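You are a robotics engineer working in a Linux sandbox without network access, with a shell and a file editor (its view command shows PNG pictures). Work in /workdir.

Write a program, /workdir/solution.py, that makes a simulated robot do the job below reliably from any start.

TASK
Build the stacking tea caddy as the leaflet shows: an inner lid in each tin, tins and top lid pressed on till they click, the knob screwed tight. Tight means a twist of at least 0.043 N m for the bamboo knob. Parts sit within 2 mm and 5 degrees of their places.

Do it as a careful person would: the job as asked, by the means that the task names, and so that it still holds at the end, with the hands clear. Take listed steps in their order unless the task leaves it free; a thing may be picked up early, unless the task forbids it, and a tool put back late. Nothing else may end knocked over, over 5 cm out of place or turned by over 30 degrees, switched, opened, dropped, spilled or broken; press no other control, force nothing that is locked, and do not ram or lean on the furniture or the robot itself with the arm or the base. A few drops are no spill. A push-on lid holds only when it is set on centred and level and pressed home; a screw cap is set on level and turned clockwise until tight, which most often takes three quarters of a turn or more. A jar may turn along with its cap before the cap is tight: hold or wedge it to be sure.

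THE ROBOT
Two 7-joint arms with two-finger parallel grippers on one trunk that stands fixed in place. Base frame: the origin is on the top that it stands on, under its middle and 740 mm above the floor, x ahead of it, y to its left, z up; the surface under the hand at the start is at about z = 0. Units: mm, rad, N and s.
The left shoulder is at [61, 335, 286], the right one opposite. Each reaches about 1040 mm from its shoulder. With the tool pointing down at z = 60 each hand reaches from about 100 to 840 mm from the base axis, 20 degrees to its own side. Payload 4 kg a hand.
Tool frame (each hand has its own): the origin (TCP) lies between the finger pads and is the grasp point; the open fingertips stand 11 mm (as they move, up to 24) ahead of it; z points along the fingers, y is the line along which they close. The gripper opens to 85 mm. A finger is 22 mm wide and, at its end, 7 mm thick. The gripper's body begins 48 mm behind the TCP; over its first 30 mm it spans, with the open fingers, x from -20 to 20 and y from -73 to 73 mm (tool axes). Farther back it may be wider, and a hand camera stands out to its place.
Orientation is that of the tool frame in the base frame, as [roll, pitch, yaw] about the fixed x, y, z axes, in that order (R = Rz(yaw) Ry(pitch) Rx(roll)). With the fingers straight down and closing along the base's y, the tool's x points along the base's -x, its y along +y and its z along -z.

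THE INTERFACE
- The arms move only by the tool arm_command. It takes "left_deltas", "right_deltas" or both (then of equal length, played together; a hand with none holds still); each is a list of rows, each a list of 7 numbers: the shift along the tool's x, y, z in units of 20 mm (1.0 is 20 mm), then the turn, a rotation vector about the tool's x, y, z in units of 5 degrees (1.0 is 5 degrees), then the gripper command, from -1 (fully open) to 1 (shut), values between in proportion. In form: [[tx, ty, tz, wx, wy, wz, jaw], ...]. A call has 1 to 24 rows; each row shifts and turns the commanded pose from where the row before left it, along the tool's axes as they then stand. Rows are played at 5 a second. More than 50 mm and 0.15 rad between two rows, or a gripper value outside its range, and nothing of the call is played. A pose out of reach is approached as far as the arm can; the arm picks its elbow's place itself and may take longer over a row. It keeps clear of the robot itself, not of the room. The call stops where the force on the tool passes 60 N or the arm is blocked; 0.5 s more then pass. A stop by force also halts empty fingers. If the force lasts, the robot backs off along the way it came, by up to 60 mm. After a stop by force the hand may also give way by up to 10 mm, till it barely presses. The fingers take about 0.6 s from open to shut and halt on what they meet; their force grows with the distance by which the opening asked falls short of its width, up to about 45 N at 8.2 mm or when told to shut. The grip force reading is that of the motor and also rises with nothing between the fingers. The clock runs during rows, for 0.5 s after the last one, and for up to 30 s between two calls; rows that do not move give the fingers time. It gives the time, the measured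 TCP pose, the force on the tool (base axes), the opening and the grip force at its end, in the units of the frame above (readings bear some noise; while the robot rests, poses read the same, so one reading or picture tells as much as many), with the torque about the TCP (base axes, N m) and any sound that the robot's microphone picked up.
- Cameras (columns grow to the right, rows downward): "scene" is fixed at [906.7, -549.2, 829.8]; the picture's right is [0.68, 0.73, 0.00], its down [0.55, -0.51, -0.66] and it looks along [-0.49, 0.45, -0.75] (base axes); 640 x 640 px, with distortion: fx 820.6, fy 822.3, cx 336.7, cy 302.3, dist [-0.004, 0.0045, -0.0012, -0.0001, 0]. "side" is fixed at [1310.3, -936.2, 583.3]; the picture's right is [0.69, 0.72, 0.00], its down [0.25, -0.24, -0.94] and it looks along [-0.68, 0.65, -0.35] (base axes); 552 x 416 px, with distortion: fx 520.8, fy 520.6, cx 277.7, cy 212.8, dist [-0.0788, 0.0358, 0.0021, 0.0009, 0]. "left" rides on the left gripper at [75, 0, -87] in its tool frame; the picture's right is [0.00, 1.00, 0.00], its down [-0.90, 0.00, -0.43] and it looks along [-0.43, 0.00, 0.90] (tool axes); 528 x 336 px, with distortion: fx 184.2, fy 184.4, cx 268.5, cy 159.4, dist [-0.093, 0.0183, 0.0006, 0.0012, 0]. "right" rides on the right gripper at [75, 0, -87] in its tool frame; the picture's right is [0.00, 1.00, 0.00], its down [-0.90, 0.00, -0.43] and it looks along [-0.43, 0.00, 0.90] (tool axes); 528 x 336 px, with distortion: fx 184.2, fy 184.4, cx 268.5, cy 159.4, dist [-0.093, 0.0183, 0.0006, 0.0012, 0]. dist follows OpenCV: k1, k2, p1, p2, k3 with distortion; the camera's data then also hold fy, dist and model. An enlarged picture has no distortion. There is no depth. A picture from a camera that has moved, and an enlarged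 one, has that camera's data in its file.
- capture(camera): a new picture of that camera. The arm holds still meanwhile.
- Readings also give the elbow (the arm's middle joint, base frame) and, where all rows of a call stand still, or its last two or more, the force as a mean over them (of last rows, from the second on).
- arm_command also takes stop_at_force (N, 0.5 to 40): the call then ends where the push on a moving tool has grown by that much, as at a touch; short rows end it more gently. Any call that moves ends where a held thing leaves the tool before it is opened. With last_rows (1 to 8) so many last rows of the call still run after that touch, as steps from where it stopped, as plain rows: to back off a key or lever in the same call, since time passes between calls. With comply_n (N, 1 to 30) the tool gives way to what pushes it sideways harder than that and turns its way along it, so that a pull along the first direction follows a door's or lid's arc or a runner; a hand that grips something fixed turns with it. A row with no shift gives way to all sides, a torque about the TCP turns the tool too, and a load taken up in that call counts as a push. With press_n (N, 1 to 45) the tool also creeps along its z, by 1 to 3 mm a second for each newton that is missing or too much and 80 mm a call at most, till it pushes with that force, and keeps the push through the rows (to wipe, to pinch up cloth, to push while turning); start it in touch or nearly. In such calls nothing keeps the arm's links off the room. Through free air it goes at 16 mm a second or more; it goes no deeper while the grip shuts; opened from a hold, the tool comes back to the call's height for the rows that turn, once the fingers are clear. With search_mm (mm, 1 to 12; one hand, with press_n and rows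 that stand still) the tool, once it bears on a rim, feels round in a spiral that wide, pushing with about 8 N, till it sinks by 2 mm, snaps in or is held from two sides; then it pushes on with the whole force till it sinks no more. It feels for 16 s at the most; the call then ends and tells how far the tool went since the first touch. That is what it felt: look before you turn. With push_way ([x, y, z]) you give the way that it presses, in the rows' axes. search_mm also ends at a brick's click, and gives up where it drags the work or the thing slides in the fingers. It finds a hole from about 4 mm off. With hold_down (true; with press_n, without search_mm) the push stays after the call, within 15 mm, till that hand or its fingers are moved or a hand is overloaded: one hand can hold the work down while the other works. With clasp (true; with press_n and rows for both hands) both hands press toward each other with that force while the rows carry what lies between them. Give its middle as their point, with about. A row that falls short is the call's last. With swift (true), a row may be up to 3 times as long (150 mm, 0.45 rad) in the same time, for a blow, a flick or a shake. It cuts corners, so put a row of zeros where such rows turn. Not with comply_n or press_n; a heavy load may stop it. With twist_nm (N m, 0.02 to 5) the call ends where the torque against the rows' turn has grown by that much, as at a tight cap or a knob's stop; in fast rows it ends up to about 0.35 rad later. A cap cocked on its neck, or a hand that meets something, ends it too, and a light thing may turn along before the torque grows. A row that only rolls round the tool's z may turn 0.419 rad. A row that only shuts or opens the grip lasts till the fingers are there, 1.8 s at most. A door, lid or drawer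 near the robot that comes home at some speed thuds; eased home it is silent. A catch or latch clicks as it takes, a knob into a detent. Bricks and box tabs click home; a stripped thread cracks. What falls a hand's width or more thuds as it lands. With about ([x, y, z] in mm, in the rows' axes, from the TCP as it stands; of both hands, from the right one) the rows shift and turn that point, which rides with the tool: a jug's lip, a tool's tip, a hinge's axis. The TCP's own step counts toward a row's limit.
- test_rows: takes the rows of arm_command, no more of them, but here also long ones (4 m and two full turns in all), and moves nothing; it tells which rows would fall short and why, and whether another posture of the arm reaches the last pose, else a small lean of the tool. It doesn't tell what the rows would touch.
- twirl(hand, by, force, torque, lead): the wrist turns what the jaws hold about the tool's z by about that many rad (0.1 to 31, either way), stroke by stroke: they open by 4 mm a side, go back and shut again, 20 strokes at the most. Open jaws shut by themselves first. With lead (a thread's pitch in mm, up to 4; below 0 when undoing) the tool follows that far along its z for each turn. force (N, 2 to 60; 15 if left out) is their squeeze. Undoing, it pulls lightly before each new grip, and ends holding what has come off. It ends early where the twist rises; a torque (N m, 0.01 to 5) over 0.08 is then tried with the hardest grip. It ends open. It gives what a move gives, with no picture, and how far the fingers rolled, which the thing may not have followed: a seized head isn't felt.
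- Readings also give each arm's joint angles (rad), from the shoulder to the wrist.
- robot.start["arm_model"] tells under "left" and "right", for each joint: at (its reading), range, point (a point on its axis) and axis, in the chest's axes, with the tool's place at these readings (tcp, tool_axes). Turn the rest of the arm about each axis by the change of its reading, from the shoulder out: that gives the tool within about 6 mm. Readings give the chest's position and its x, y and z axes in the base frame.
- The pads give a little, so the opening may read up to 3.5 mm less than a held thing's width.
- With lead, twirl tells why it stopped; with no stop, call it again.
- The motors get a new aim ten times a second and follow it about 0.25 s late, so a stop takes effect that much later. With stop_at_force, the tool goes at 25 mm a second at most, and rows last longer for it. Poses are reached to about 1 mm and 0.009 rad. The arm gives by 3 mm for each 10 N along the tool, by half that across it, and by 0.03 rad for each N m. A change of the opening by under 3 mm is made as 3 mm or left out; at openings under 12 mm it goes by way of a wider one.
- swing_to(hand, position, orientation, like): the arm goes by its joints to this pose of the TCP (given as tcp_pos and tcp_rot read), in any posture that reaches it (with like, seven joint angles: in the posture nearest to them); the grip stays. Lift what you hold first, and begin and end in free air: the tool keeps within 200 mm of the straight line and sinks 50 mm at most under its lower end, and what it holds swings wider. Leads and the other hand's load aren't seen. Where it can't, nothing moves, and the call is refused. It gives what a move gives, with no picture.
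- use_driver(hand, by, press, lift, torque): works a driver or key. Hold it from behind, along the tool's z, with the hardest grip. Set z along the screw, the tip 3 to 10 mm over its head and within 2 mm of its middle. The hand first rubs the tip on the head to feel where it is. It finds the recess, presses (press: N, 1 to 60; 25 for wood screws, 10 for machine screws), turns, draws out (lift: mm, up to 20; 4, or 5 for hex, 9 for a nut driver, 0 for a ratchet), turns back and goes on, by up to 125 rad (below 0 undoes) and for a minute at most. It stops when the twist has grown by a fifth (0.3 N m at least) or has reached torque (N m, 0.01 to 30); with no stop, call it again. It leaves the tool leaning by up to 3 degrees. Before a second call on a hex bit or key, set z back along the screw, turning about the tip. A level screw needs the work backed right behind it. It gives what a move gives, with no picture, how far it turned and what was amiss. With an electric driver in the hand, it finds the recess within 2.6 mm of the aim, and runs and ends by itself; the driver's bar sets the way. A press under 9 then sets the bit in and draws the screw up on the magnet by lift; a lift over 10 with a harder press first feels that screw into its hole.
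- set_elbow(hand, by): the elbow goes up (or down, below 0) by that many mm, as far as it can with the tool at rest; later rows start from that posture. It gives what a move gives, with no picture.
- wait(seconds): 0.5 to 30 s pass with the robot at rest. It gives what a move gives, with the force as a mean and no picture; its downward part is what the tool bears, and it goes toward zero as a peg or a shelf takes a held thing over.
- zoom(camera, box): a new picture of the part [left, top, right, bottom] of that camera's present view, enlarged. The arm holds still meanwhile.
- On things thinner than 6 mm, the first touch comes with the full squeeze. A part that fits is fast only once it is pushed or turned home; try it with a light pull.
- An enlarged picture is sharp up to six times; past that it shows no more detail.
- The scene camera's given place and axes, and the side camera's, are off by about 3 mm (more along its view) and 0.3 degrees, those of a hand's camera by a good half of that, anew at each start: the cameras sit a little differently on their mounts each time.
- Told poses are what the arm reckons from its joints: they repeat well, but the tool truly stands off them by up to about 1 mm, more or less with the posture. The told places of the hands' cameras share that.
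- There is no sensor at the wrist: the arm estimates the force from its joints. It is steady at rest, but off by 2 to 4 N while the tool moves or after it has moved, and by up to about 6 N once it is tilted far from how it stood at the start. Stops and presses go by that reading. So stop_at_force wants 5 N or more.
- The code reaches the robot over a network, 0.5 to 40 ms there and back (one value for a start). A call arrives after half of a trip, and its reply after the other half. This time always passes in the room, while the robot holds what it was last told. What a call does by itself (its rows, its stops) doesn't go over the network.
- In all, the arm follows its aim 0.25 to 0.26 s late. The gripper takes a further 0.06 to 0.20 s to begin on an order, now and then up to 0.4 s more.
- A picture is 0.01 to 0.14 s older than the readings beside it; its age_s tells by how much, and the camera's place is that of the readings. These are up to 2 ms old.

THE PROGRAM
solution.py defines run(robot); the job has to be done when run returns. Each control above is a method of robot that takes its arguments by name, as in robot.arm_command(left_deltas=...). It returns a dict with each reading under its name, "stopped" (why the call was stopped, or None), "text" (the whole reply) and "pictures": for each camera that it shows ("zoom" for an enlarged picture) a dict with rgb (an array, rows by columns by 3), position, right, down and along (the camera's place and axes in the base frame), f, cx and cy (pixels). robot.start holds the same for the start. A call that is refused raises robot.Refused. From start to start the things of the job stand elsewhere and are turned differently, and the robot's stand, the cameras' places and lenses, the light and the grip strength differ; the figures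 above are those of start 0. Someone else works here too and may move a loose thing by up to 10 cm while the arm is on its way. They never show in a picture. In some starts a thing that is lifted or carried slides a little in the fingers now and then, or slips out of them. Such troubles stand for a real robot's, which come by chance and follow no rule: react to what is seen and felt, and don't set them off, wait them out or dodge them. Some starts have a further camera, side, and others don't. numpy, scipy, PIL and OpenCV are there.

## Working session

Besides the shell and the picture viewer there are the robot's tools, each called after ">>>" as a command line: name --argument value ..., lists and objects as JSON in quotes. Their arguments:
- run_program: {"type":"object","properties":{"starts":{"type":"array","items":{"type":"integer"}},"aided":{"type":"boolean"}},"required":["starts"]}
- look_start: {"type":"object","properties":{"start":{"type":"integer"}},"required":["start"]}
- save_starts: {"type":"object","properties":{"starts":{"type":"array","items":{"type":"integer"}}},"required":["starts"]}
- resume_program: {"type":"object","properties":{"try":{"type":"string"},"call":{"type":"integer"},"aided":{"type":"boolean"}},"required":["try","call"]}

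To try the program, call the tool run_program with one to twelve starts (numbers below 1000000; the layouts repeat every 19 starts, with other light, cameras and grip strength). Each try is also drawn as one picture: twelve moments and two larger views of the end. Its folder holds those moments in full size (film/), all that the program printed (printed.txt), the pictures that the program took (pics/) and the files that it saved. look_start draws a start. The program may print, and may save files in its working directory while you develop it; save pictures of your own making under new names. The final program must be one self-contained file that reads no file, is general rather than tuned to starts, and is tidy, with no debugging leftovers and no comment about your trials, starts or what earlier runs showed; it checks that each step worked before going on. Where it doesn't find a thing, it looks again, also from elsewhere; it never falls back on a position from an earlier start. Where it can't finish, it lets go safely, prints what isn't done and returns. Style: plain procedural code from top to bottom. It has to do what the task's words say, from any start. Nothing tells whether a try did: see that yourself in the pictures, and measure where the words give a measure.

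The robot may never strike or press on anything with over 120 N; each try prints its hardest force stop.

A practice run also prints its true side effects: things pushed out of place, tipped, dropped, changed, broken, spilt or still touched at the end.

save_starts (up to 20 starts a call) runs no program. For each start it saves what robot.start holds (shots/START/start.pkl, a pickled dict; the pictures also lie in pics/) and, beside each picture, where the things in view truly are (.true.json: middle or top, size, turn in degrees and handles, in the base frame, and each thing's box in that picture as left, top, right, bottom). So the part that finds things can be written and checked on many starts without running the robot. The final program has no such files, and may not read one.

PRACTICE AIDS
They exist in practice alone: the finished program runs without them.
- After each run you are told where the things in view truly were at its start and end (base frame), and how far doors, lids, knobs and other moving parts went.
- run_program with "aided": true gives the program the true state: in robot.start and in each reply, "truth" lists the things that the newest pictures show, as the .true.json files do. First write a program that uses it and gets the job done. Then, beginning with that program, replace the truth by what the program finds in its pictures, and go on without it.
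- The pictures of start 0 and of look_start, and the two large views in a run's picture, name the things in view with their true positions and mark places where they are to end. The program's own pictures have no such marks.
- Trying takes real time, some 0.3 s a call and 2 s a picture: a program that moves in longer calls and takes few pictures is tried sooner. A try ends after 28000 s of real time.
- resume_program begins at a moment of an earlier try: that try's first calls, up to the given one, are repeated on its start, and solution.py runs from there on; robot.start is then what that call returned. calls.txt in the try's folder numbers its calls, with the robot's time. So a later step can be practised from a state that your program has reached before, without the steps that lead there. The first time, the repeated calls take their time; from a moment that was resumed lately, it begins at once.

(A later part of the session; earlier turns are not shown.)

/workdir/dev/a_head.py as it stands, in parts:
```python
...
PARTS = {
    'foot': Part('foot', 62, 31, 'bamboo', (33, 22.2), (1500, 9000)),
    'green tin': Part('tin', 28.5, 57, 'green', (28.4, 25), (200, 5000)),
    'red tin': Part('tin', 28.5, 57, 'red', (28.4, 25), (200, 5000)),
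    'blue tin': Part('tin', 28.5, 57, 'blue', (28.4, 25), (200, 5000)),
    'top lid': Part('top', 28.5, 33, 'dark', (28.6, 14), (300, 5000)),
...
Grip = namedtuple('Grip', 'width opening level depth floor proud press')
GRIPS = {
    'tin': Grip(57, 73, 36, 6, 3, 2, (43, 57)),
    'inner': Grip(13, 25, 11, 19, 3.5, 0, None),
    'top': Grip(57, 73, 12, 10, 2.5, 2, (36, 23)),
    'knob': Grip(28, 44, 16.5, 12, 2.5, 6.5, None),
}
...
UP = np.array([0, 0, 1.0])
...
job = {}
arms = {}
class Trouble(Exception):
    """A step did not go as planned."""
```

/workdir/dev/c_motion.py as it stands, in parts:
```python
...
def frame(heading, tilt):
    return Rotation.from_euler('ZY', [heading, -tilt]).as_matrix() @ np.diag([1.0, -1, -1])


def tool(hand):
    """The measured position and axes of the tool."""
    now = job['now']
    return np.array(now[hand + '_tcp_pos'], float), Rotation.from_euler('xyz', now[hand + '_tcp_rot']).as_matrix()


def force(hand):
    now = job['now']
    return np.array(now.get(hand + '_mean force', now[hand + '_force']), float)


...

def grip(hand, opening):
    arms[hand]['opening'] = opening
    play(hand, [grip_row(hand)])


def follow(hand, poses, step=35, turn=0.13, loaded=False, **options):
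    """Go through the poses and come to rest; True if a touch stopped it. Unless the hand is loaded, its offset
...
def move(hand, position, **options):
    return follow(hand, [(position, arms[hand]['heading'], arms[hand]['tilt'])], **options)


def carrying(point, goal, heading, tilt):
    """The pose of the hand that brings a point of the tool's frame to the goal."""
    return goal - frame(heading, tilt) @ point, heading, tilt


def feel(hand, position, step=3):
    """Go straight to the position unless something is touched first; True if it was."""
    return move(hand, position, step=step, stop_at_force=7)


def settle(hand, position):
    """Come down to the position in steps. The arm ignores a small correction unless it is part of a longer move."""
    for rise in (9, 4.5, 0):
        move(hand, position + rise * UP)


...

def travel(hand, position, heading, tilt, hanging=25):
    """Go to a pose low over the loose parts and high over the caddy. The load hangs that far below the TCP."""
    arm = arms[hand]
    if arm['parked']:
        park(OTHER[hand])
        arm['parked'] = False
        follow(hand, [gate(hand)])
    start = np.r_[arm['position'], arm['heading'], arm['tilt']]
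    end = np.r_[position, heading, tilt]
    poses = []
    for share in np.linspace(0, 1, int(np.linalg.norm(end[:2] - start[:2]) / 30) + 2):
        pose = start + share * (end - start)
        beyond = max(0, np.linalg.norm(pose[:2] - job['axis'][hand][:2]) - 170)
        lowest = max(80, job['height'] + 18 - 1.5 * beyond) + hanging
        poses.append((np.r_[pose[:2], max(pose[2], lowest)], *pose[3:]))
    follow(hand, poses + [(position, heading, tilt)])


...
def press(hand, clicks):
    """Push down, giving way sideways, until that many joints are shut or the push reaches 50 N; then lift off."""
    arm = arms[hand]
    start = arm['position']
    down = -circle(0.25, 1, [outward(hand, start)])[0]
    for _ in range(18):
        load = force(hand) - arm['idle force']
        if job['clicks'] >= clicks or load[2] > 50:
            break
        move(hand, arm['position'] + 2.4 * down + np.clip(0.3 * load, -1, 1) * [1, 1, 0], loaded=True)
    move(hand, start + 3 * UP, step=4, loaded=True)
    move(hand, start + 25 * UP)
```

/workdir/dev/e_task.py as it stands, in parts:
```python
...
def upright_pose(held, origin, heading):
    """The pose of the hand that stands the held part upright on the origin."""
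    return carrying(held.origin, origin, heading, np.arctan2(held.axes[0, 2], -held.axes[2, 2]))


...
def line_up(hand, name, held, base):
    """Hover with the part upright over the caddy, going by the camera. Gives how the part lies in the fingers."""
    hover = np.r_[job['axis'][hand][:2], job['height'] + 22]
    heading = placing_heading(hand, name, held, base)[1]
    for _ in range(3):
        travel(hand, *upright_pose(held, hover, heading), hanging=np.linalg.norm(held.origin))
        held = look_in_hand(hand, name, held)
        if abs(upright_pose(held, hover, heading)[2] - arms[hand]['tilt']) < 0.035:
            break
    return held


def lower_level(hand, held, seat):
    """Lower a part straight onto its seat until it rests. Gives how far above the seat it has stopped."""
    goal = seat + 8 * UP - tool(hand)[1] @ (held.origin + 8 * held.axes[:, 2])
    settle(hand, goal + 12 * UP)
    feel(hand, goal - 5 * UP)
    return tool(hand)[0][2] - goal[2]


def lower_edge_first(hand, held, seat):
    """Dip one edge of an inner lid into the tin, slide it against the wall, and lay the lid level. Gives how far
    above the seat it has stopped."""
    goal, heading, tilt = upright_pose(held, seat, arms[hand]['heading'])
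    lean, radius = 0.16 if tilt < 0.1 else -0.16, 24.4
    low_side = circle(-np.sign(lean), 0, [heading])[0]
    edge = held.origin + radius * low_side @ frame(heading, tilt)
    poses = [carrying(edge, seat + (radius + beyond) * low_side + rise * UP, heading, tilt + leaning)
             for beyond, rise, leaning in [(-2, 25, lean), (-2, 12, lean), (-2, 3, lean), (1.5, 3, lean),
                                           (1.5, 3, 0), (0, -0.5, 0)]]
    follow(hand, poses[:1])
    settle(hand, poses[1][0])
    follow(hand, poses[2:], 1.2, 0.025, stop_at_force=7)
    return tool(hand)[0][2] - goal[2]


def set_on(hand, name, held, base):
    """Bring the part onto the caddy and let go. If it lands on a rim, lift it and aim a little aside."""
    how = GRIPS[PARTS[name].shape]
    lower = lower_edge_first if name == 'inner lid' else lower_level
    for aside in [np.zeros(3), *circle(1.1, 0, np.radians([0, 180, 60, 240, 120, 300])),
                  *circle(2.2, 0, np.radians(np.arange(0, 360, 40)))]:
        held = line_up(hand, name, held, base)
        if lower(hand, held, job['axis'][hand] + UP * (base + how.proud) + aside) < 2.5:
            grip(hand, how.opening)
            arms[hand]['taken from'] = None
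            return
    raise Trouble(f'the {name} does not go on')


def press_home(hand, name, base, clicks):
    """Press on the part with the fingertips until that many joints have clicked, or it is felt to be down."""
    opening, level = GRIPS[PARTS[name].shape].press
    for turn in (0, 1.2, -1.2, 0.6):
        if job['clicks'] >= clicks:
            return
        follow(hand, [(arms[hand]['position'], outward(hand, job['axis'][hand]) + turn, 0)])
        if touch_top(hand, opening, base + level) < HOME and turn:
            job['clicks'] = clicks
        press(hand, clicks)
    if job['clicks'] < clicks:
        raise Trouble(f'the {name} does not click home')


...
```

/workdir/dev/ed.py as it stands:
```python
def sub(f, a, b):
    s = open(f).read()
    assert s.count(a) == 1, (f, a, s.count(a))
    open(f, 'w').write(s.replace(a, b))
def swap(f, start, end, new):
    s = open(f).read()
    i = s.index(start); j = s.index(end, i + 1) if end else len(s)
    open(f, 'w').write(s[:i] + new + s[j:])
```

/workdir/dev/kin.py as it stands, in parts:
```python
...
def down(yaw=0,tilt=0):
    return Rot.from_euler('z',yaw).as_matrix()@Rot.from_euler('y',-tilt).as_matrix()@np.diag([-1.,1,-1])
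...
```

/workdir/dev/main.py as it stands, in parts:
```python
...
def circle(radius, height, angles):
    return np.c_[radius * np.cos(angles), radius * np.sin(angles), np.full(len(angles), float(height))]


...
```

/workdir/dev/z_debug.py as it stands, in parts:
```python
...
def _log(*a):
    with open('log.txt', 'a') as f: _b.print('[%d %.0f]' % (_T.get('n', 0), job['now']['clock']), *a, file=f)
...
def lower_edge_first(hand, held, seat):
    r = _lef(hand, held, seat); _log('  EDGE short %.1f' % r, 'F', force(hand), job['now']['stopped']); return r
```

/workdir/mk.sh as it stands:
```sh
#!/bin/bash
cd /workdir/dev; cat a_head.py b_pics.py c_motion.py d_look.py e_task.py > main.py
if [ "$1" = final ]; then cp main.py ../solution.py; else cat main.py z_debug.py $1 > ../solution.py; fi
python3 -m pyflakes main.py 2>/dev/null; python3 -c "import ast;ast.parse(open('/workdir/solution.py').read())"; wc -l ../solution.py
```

```bash
cd /workdir && cp -r dev dev_bak3 && cat dev/ed.py && cd dev && python3 - <<'EOF'
from ed import *
sub('a_head.py', "'tin': Grip(57, 73, 36, 6, 3, 2, (43, 57)),", "'tin': Grip(57, 73, 36, 6, 3, 2, (1, 21)),")
sub('c_motion.py', "def travel(hand, position, heading, tilt, hanging=25):", "def travel(hand, position, heading, tilt, hanging=20):")
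sub('c_motion.py', "max(80, job['height'] + 18 - 1.5 * beyond)", "max(80, job['height'] + 35 - 1.5 * beyond)")
sub('c_motion.py', """    arms[hand]['opening'] = opening
    touch = job""", """    grip(hand, opening)
    touch = job""")
sub('c_motion.py', "    move(hand, start + 25 * UP)", "    move(hand, start + 45 * UP)")
sub('e_task.py', "job['height'] + 22]", "job['height'] + 35]")
swap('e_task.py', "def lower_level(", "def press_home(", '''def lower_level(hand, held, seat):
    """Lower a part straight onto its seat until it rests. True if it came all the way down."""
    goal = seat + 8 * UP - tool(hand)[1] @ (held.origin + 8 * held.axes[:, 2])
    settle(hand, goal + 12 * UP)
    feel(hand, goal - 5 * UP)
    return tool(hand)[0][2] < goal[2] + 2.5


def lower_edge_first(hand, held, seat):
    """Dip one edge of an inner lid into the tin, slide it against the wall, and lay the lid level. True if it came
    all the way down; if not, it is taken out the way it went in, since a straight pull could jam it."""
    goal, heading, tilt = upright_pose(held, seat, arms[hand]['heading'])
    lean, radius = 0.25 if tilt < 0.1 else -0.25, 24.4
    low_side = circle(-np.sign(lean), 0, [heading])[0]
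    edge = held.origin + radius * low_side @ frame(heading, tilt)

    def pose(beyond, rise, leaning):
        return carrying(edge, seat + (radius + beyond) * low_side + rise * UP, heading, tilt + leaning)

    follow(hand, [pose(-4, 25, lean)])
    settle(hand, pose(-4, 12, lean)[0])
    follow(hand, [pose(-4, 2, lean), pose(3.5, 2, lean), pose(3.5, 2, 0), pose(0, -0.5, 0)], 1.5, 0.035,
           stop_at_force=7)
    if tool(hand)[0][2] < goal[2] + 1.8 and abs(arms[hand]['tilt'] - tilt) < 0.04:
        return True
    follow(hand, [pose(0, 3, lean), pose(-2, 15, lean)], 3, 0.04)
    return False


def set_on(hand, name, held, base):
    """Bring the part onto the caddy and let go. If it lands on a rim, lift it and aim a little aside."""
    how = GRIPS[PARTS[name].shape]
    lower = lower_edge_first if name == 'inner lid' else lower_level
    for aside in [np.zeros(3), *circle(1.1, 0, np.radians([0, 180, 60, 240, 120, 300])),
                  *circle(2.2, 0, np.radians(np.arange(0, 360, 40)))]:
        held = line_up(hand, name, held, base)
        if lower(hand, held, job['axis'][hand] + UP * (base + how.proud) + aside):
            grip(hand, how.opening)
            arms[hand]['taken from'] = None
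            return
    raise Trouble(f'the {name} does not go on')


''')
sub('z_debug.py', "_log('  EDGE short %.1f' % r, 'F', force(hand), job['now']['stopped'])", "_log('  EDGE', r, 'short %.1f' % (tool(hand)[0][2] - upright_pose(held, seat, arms[hand]['heading'])[0][2]), 'F', force(hand), bool(job['now']['stopped']))")
EOF
cd .. && ./mk.sh
```

```text
def sub(f, a, b):
    s = open(f).read()
    assert s.count(a) == 1, (f, a, s.count(a))
    open(f, 'w').write(s.replace(a, b))
def swap(f, start, end, new):
    s = open(f).read()
    i = s.index(start); j = s.index(end, i + 1) if end else len(s)
    open(f, 'w').write(s[:i] + new + s[j:])
1155 ../solution.py
```

>>> run_program --starts '[13,18,1000,1001,1002,1003,1004,1005]' --aided true

```text
start 13: the program ran to its end; ended at 798 s after 497 calls; force stops 0; side effects: none; picture: runs/053_start13/film.png
truly, at the start (base frame, mm): inner lid middle [334.0, -119.0, 8.0], turned 109.0 degrees; inner lid middle [199.0, 7.0, 8.0], turned 113.0 degrees; inner lid middle [618.0, 34.0, 8.0], turned -169.0 degrees; green stacking tin middle [713.0, 5.0, 29.0], turned 161.0 degrees; red stacking tin middle [366.0, 74.0, 29.0], turned -136.0 degrees; blue stacking tin middle [277.0, 96.0, 29.0], turned 173.0 degrees; top lid middle [470.0, 108.0, 17.0], turned -86.0 degrees; bamboo knob middle [584.0, -119.0, 13.0], turned 174.0 degrees; leaflet middle [551.0, 294.0, 133.0], turned 6.0 degrees; bamboo caddy foot middle [470.0, -50.0, 19.0], turned 0.0 degrees
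truly, at the end (base frame, mm): inner lid middle [469.0, -51.0, 81.0], turned 110.0 degrees; inner lid middle [468.0, -50.0, 177.0], turned 80.0 degrees; inner lid middle [469.0, -50.0, 129.0], turned -162.0 degrees; green stacking tin middle [469.0, -50.0, 51.0], turned 167.0 degrees; red stacking tin middle [469.0, -50.0, 99.0], turned -125.0 degrees; blue stacking tin middle [469.0, -50.0, 147.0], turned 143.0 degrees; top lid middle [469.0, -50.0, 183.0], turned -91.0 degrees; bamboo knob middle [469.0, -50.0, 202.0], turned -164.0 degrees
[494] The caddy is built.
[497] strokes 60 -2 -1 -4 14 14 16 6 1 13 12 odd [] 3

start 18: the program ran to its end; ended at 156 s after 107 calls; force stops 0; side effects: none; picture: runs/053_start18/film.png
truly, at the start (base frame, mm): inner lid middle [302.0, -45.0, 8.0], turned -173.0 degrees; inner lid middle [221.0, 40.0, 8.0], turned -142.0 degrees; inner lid middle [674.0, -47.0, 8.0], turned -156.0 degrees; green stacking tin middle [671.0, -209.0, 29.0], turned -175.0 degrees; red stacking tin middle [441.0, 109.0, 29.0], turned -77.0 degrees; blue stacking tin middle [257.0, 135.0, 29.0], turned 106.0 degrees; top lid middle [615.0, 138.0, 17.0], turned 135.0 degrees; bamboo knob middle [725.0, 38.0, 13.0], turned -26.0 degrees; leaflet middle [446.0, 313.0, 133.0], turned 0.0 degrees; bamboo caddy foot middle [470.0, -50.0, 19.0], turned 0.0 degrees
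truly, at the end (base frame, mm): inner lid middle [302.0, -45.0, 8.0], turned -173.0 degrees; inner lid middle [221.0, 40.0, 8.0], turned -142.0 degrees; inner lid middle [674.0, -47.0, 8.0], turned -156.0 degrees; green stacking tin middle [683.0, -170.0, 29.0], turned 112.0 degrees; red stacking tin middle [441.0, 109.0, 29.0], turned -77.0 degrees; blue stacking tin middle [257.0, 135.0, 29.0], turned 106.0 degrees; top lid middle [615.0, 138.0, 17.0], turned 135.0 degrees; bamboo knob middle [725.0, 38.0, 13.0], turned -26.0 degrees; leaflet middle [446.0, 313.0, 133.0], turned 0.0 degrees
[50] green tin: stopped in row 7 (right hand): the held thing left the tool
[62] green tin: no hand can get at the green tin
[67] green tin: no hand can get at the green tin
[73] green tin: no hand can get at the green tin
[79] green tin: no hand can get at the green tin
[85] green tin: no hand can get at the green tin
[91] green tin: no hand can get at the green tin
[97] green tin: no hand can get at the green tin
[103] Stopped: the green tin could not be put on. Not done: put on the green tin, put on the inner lid, put on the red tin, put on the inner lid, put on the blue tin, put on the inner lid, put on the top lid, put on the knob, screw the knob tight.
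[107] strokes 0 odd [('green stacking tin', 29, 90)] 3

start 1000: the program ran to its end; ended at 810 s after 509 calls; force stops 0; side effects: none; picture: runs/053_start1000/film.png
truly, at the start (base frame, mm): inner lid middle [362.0, 20.0, 8.0], turned 142.0 degrees; inner lid middle [266.0, -153.0, 8.0], turned 113.0 degrees; inner lid middle [615.0, 2.0, 8.0], turned -17.0 degrees; green stacking tin middle [607.0, 91.0, 29.0], turned 84.0 degrees; red stacking tin middle [310.0, 138.0, 29.0], turned -61.0 degrees; blue stacking tin middle [124.0, -58.0, 29.0], turned 31.0 degrees; top lid middle [672.0, -117.0, 17.0], turned -86.0 degrees; bamboo knob middle [585.0, -148.0, 13.0], turned -95.0 degrees; leaflet middle [411.0, 311.0, 133.0], turned -5.0 degrees; bamboo caddy foot middle [470.0, -50.0, 19.0], turned 0.0 degrees
truly, at the end (base frame, mm): inner lid middle [469.0, -50.0, 129.0], turned 129.0 degrees; inner lid middle [469.0, -50.0, 81.0], turned 100.0 degrees; inner lid middle [469.0, -51.0, 177.0], turned -13.0 degrees; green stacking tin middle [469.0, -50.0, 51.0], turned 67.0 degrees; red stacking tin middle [469.0, -50.0, 99.0], turned -88.0 degrees; blue stacking tin middle [469.0, -50.0, 147.0], turned 95.0 degrees; top lid middle [469.0, -50.0, 183.0], turned -61.0 degrees; bamboo knob middle [469.0, -50.0, 202.0], turned -75.0 degrees; leaflet middle [411.0, 311.0, 133.0], turned -5.0 degrees
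[186] top lid: stopped in row 6 (right hand): the held thing left the tool
[507] The caddy is built.
[509] strokes 59 -3 -1 2 3 14 11 11 16 0 21 odd [] 3

start 1001: the program ran to its end; ended at 779 s after 483 calls; force stops 0; side effects: none; picture: runs/053_start1001/film.png
truly, at the start (base frame, mm): inner lid middle [334.0, -119.0, 8.0], turned 109.0 degrees; inner lid middle [199.0, 7.0, 8.0], turned 113.0 degrees; inner lid middle [618.0, 34.0, 8.0], turned -169.0 degrees; green stacking tin middle [713.0, 5.0, 29.0], turned 161.0 degrees; red stacking tin middle [366.0, 74.0, 29.0], turned -135.0 degrees; blue stacking tin middle [277.0, 96.0, 29.0], turned 173.0 degrees; top lid middle [470.0, 108.0, 17.0], turned -85.0 degrees; bamboo knob middle [584.0, -119.0, 13.0], turned 174.0 degrees; bamboo caddy foot middle [470.0, -50.0, 19.0], turned 0.0 degrees; leaflet middle [551.0, 294.0, 133.0], turned 6.0 degrees
truly, at the end (base frame, mm): inner lid middle [468.0, -49.0, 81.0], turned 105.0 degrees; inner lid middle [468.0, -50.0, 129.0], turned 78.0 degrees; inner lid middle [468.0, -50.0, 177.0], turned -166.0 degrees; green stacking tin middle [469.0, -50.0, 51.0], turned 167.0 degrees; red stacking tin middle [469.0, -50.0, 99.0], turned -125.0 degrees; blue stacking tin middle [469.0, -50.0, 147.0], turned 144.0 degrees; top lid middle [469.0, -50.0, 183.0], turned -99.0 degrees; bamboo knob middle [469.0, -50.0, 202.0], turned -174.0 degrees
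[157] heard: snap, pop
[481] The caddy is built.
[483] strokes 58 -9 -4 0 -1 4 25 20 24 11 10 odd [] 3

start 1002: the program ran to its end; ended at 922 s after 559 calls; force stops 0; side effects: none; picture: runs/053_start1002/film.png
truly, at the start (base frame, mm): inner lid middle [258.0, -115.0, 8.0], turned -28.0 degrees; inner lid middle [101.0, -95.0, 8.0], turned -61.0 degrees; inner lid middle [561.0, -160.0, 8.0], turned 36.0 degrees; green stacking tin middle [455.0, -173.0, 29.0], turned -73.0 degrees; red stacking tin middle [377.0, 117.0, 29.0], turned 158.0 degrees; blue stacking tin middle [240.0, 6.0, 29.0], turned -44.0 degrees; top lid middle [631.0, -53.0, 17.0], turned -8.0 degrees; bamboo knob middle [591.0, 4.0, 14.0], turned 139.0 degrees; bamboo caddy foot middle [420.0, -50.0, 19.0], turned 0.0 degrees; leaflet middle [697.0, 235.0, 20.0], turned 11.0 degrees
truly, at the end (base frame, mm): inner lid middle [421.0, -49.0, 177.0], turned 4.0 degrees; inner lid middle [421.0, -49.0, 81.0], turned -65.0 degrees; inner lid middle [421.0, -49.0, 129.0], turned 56.0 degrees; green stacking tin middle [421.0, -49.0, 51.0], turned -86.0 degrees; red stacking tin middle [421.0, -49.0, 99.0], turned 147.0 degrees; blue stacking tin middle [421.0, -49.0, 147.0], turned -67.0 degrees; top lid middle [421.0, -49.0, 183.0], turned -20.0 degrees; bamboo knob middle [421.0, -49.0, 202.0], turned -94.0 degrees
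[186] inner lid: the fingers did not close on the inner lid
[554] The caddy is built.
[557] strokes 63 -1 17 -2 14 17 18 3 2 2 57 odd [] 3

start 1003: the program ran to its end; ended at 810 s after 508 calls; force stops 0; side effects: none; picture: runs/053_start1003/film.png
truly, at the start (base frame, mm): inner lid middle [346.0, -34.0, 8.0], turned 151.0 degrees; inner lid middle [254.0, -48.0, 8.0], turned 41.0 degrees; inner lid middle [604.0, -90.0, 8.0], turned 152.0 degrees; green stacking tin middle [533.0, -218.0, 29.0], turned 61.0 degrees; red stacking tin middle [389.0, -191.0, 29.0], turned 64.0 degrees; blue stacking tin middle [168.0, -166.0, 29.0], turned 179.0 degrees; top lid middle [417.0, 67.0, 17.0], turned 120.0 degrees; bamboo knob middle [662.0, -220.0, 13.0], turned 2.0 degrees; leaflet middle [433.0, 269.0, 133.0], turned -3.0 degrees; bamboo caddy foot middle [470.0, -50.0, 19.0], turned 0.0 degrees
truly, at the end (base frame, mm): inner lid middle [470.0, -51.0, 129.0], turned 152.0 degrees; inner lid middle [470.0, -51.0, 177.0], turned 80.0 degrees; inner lid middle [470.0, -51.0, 81.0], turned 164.0 degrees; green stacking tin middle [470.0, -51.0, 51.0], turned 82.0 degrees; red stacking tin middle [470.0, -51.0, 99.0], turned 76.0 degrees; blue stacking tin middle [470.0, -51.0, 147.0], turned -143.0 degrees; top lid middle [470.0, -51.0, 183.0], turned 99.0 degrees; bamboo knob middle [470.0, -51.0, 202.0], turned 26.0 degrees; leaflet middle [433.0, 269.0, 133.0], turned -3.0 degrees
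[506] The caddy is built.
[508] strokes 59 -2 1 0 2 11 30 7 16 20 12 odd [] 3

start 1004: the program ran to its end; ended at 799 s after 502 calls; force stops 0; side effects: none; picture: runs/053_start1004/film.png
truly, at the start (base frame, mm): inner lid middle [413.0, -79.0, 8.0], turned 68.0 degrees; inner lid middle [619.0, -29.0, 8.0], turned 63.0 degrees; inner lid middle [407.0, 209.0, 8.0], turned -35.0 degrees; green stacking tin middle [196.0, 212.0, 29.0], turned -156.0 degrees; red stacking tin middle [591.0, 161.0, 29.0], turned 31.0 degrees; blue stacking tin middle [773.0, 109.0, 29.0], turned 25.0 degrees; top lid middle [297.0, -54.0, 17.0], turned -14.0 degrees; bamboo knob middle [248.0, 40.0, 13.0], turned -86.0 degrees; leaflet middle [510.0, -240.0, 133.0], turned 176.0 degrees; bamboo caddy foot middle [430.0, 50.0, 19.0], turned 180.0 degrees
truly, at the end (base frame, mm): inner lid middle [428.0, 50.0, 129.0], turned 81.0 degrees; inner lid middle [428.0, 50.0, 177.0], turned 59.0 degrees; inner lid middle [429.0, 51.0, 81.0], turned -45.0 degrees; green stacking tin middle [429.0, 50.0, 51.0], turned 175.0 degrees; red stacking tin middle [429.0, 50.0, 99.0], turned 13.0 degrees; blue stacking tin middle [429.0, 50.0, 147.0], turned 6.0 degrees; top lid middle [429.0, 50.0, 183.0], turned 8.0 degrees; bamboo knob middle [429.0, 50.0, 202.0], turned -65.0 degrees
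[500] The caddy is built.
[502] strokes 61 5 5 6 20 3 14 20 2 37 16 odd [] 3

start 1005: the program ran to its end; ended at 764 s after 489 calls; force stops 0; side effects: none; picture: runs/053_start1005/film.png
truly, at the start (base frame, mm): inner lid middle [436.0, -244.0, 8.0], turned 176.0 degrees; inner lid middle [350.0, -167.0, 8.0], turned -54.0 degrees; inner lid middle [614.0, -215.0, 8.0], turned 165.0 degrees; green stacking tin middle [646.0, -58.0, 29.0], turned 70.0 degrees; red stacking tin middle [448.0, 12.0, 29.0], turned 12.0 degrees; blue stacking tin middle [298.0, 47.0, 29.0], turned 158.0 degrees; top lid middle [855.0, -58.0, 17.0], turned 71.0 degrees; bamboo knob middle [535.0, 19.0, 13.0], turned -35.0 degrees; leaflet middle [509.0, 241.0, 133.0], turned -11.0 degrees; bamboo caddy foot middle [520.0, -100.0, 19.0], turned 0.0 degrees
truly, at the end (base frame, mm): inner lid middle [519.0, -101.0, 177.0], turned 176.0 degrees; inner lid middle [519.0, -100.0, 129.0], turned -56.0 degrees; inner lid middle [519.0, -100.0, 81.0], turned -178.0 degrees; green stacking tin middle [519.0, -100.0, 51.0], turned 72.0 degrees; red stacking tin middle [519.0, -100.0, 99.0], turned -3.0 degrees; blue stacking tin middle [519.0, -100.0, 147.0], turned 127.0 degrees; top lid middle [519.0, -100.0, 183.0], turned 79.0 degrees; bamboo knob middle [519.0, -100.0, 202.0], turned -60.0 degrees
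[486] The caddy is built.
[489] strokes 59 -3 0 9 1 2 9 1 12 19 15 odd [] 3
```

```bash
cd /workdir; awk -F'[[ ]' '$2>=40 && $2<=66' runs/053_start18/log.txt | cut -c1-200; echo; awk -F'[[ ]' '$2>=135 && $2<=175' runs/053_start1001/log.txt | cut -c1-200; echo;  awk -F'[[ ]' '$2>=176 && $2<=215' runs/053_start1002/log.txt | cut -c1-200; grep -h EDGE runs/053_*/log.txt | cut -c1-100;  grep -h END runs/053_*1002/log.txt
```

```text
[42 71]   stack right foot m 0.40 [467.  -47.1   5.7] tilt 1.2 err [-3.1  2.7  2.2] tilt 0 J [-1.   0.9  1.1]
[44 75]   stack right foot m 0.50 [470.  -49.2   1.1] tilt 0.9 err [-0.1  0.7 -2.4] tilt 0 J [-0.7  0.6  1. ]
[44 75] CAL right [468.8 -49.4   0. ] [-2.   0.4  2.7]
[46 78]   see green tin m 0.56 [ 669.8 -208.9   28.5] tilt 0.0 err [-1.2  0.1 -0.5] tilt 0
[46 78] GRASP green tin right [ 669.8 -208.9   42. ] turn 0 tilt 0
[50 86]   !! stopped in row 7 (right hand): the held thing left the tool; the commanded pose is now the measured one
[50 86] PRINT green tin: stopped in row 7 (right hand): the held thing left the tool; the commanded pose is now the measured one
[55 92]   ODD [('green stacking tin', 29, 90)]
[55 92]   stack right green tin m 0.19 [467.9 -53.   -9.4] tilt 6.3 err [-216.6  116.6   14.2] tilt 90 J [-0.7  0.6  1.1]
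[57 94]   stack right foot m 0.49 [468.4 -50.8  -1.6] tilt 0.8 err [-1.7 -0.8 -5.1] tilt 0 J [-0.7  0.6  0.9]
[60 101] capture scene
[61 101] capture side
[62 101]   see green tin m 0.55 [ 680.7 -170.8   28.5] tilt 90.0 err [-2.3 -0.8 -0.5] tilt 90
[62 101] PRINT green tin: no hand can get at the green tin
[65 113]   stack left green tin m 0.13 [463.2 -46.6 -11.6] tilt 2.7 err [-219.6  124.    11.9] tilt 90 J [-0.9  0.7  1.2]

[137 225]   held blue tin m 0.57 moved [-0.2  0.5  0. ] pitch -0.3 w 56.7 err [-0.2 -0.7 -0.6] tilt 0
[141 230]   feel True [0.5 0.4 4.4] F [-0.3  2.9  5.8]
[144 233]   stack right blue tin m 0.69 [468.2 -51.4  -1. ] tilt 0.6 err [-0.7 -0.2 -0.5] tilt 0 J [-0.8  0.5  1.3]
[150 241]   feel True [ 0.1 -0.4  6.2] F [-0.7  0.2  4.6]
[150 241]   TOUCH 1 139 proud 2.2
[157 249] PRINT heard: snap, pop
[157 249]   !! heard: snap, pop
[158 250]   !! heard: snap
[160 254]   press steps 8 clicks 3 z 210.3 w 0.0
[163 256]   stack right blue tin m 0.67 [468.5 -51.6  -0.3] tilt 0.5 err [-0.4 -0.5 -0.8] tilt 0 J [-0.8  0.4  1.3]
[165 260]   see inner lid m 0.67 [617.5  33.9   8.2] tilt 0.0 err [-0.5 -0.1  0.2] tilt 0
[165 260] GRASP inner lid right [617.5  33.9  30. ] turn 0 tilt 0
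[170 270]   held inner lid m 0.56 moved [-0.5  0.3  0. ] pitch -0.0 w 12.7 err [-0.8 -0.5  0.3] tilt 0
[175 280]   EDGE True short 0.2 F [0.7 2.3 3.7] False

[176 279]   !! heard: snap
[178 282]   press steps 5 clicks 3 z 210.2 w 0.0
[181 285]   stack right blue tin m 0.65 [420.6 -51.5  -0.3] tilt 0.3 err [ 1.7 -1.4 -0.8] tilt 0 J [-1.   0.6  1.3]
[183 289]   see inner lid m 0.67 [ 258.8 -115.6    8.2] tilt 0.0 err [ 0.8 -0.6  0.2] tilt 0
[183 289] GRASP inner lid right [ 258.8 -115.6   30. ] turn 0 tilt 0
[186 295] PRINT inner lid: the fingers did not close on the inner lid
[191 302]   stack right inner lid m 0.33 [425.3 -49.1   2. ] tilt 24.5 err [ 3.6  0.4 50.5] tilt 0 J [-1.   0.5  1.3]
[193 303]   stack right blue tin m 0.65 [420.3 -51.7  -0.3] tilt 0.3 err [ 1.4 -1.7 -0.8] tilt 0 J [-1.   0.5  1.3]
[195 310]   swing right [-1.229, 0.023, -0.471, 1.574, 0.01, 1.543, -0.009]
[197 312] capture scene
[198 312]   see inner lid m 0.62 [ 230.7 -202.1    8.2] tilt 0.0 err [-5.3 -2.1  0.2] tilt 0
[201 320]   stack left blue tin m 0.55 [420.2 -51.3  -0.5] tilt 0.6 err [ 1.4 -1.4 -1. ] tilt 0 J [-0.6  0.4  1.3]
[203 324]   see inner lid m 0.75 [ 237.  -201.5    8.2] tilt 0.0 err [ 1.  -1.5  0.2] tilt 0
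[203 324] GRASP inner lid left [ 237.  -201.5   30. ] turn 0 tilt 0
[208 333]   held inner lid m 0.52 moved [0.1 0.1 0. ] pitch -0.6 w 12.5 err [ 1.2 -1.6  0.5] tilt 0
[213 343]   EDGE True short 0.7 F [ 0.2 -0.3  0.9] False
[82 140]   EDGE True short 0.3 F [-0.7  0.4  0.1] False
[129 208]   EDGE True short 0.4 F [-2.5  0.2  2.9] False
[176 279]   EDGE True short 0.4 F [-1.6 -0.1  3.1] False
[79 139]   EDGE True short -0.0 F [-1.2 -0.2  3.8] False
[126 207]   EDGE True short 0.2 F [-0.5  0.8  4.7] False
[175 280]   EDGE True short 0.2 F [0.7 2.3 3.7] False
[85 148]   EDGE True short 0.1 F [-1.7 -0.4  3. ] False
[147 240]   EDGE True short 0.6 F [-2.5  0.1  4.8] False
[213 343]   EDGE True short 0.7 F [ 0.2 -0.3  0.9] False
[82 140]   EDGE True short 0.2 F [-1.1  2.1  1.8] False
[129 208]   EDGE True short 0.6 F [0.1 1.  0.1] False
[191 304]   EDGE True short 0.5 F [-0.7  1.   2.7] False
[81 139]   EDGE True short 0.3 F [-0.2 -0.3  2.3] False
[135 221]   EDGE True short 0.5 F [ 0.2 -1.5  2.2] False
[183 294]   EDGE True short 0.5 F [ 0.1 -1.3  2.2] False
[79 134]   EDGE True short -0.0 F [-1.8 -2.3  3. ] False
[127 201]   EDGE True short 0.4 F [-3.5 -1.9  3.4] False
[174 271]   EDGE True short 0.2 F [-0.6 -1.9  2.8] False
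[79 136]   EDGE True short -0.1 F [-3.3 -0.4  2.1] False
[125 203]   EDGE True short 0.7 F [-1.5 -0.3  1.8] False
[175 277]   EDGE True short 0.8 F [-1.7  0.9  0.9] False
[557 922] END twists 63 6 1 -4 -6 2 0 2 -2 -2 10 0 4 2 1 -3 2 1 4 6 6 -11 1 1 -7 -1 -1 3 0 1 0 1 -3 -1 4 -1 -2 1 0 -4 8 2 2 -3 2 3 0 -6 -1 0 -2 2 -5 4 -1 17 -2 14 17 18 3 2 2 57 clicks 4 cpu 13
```

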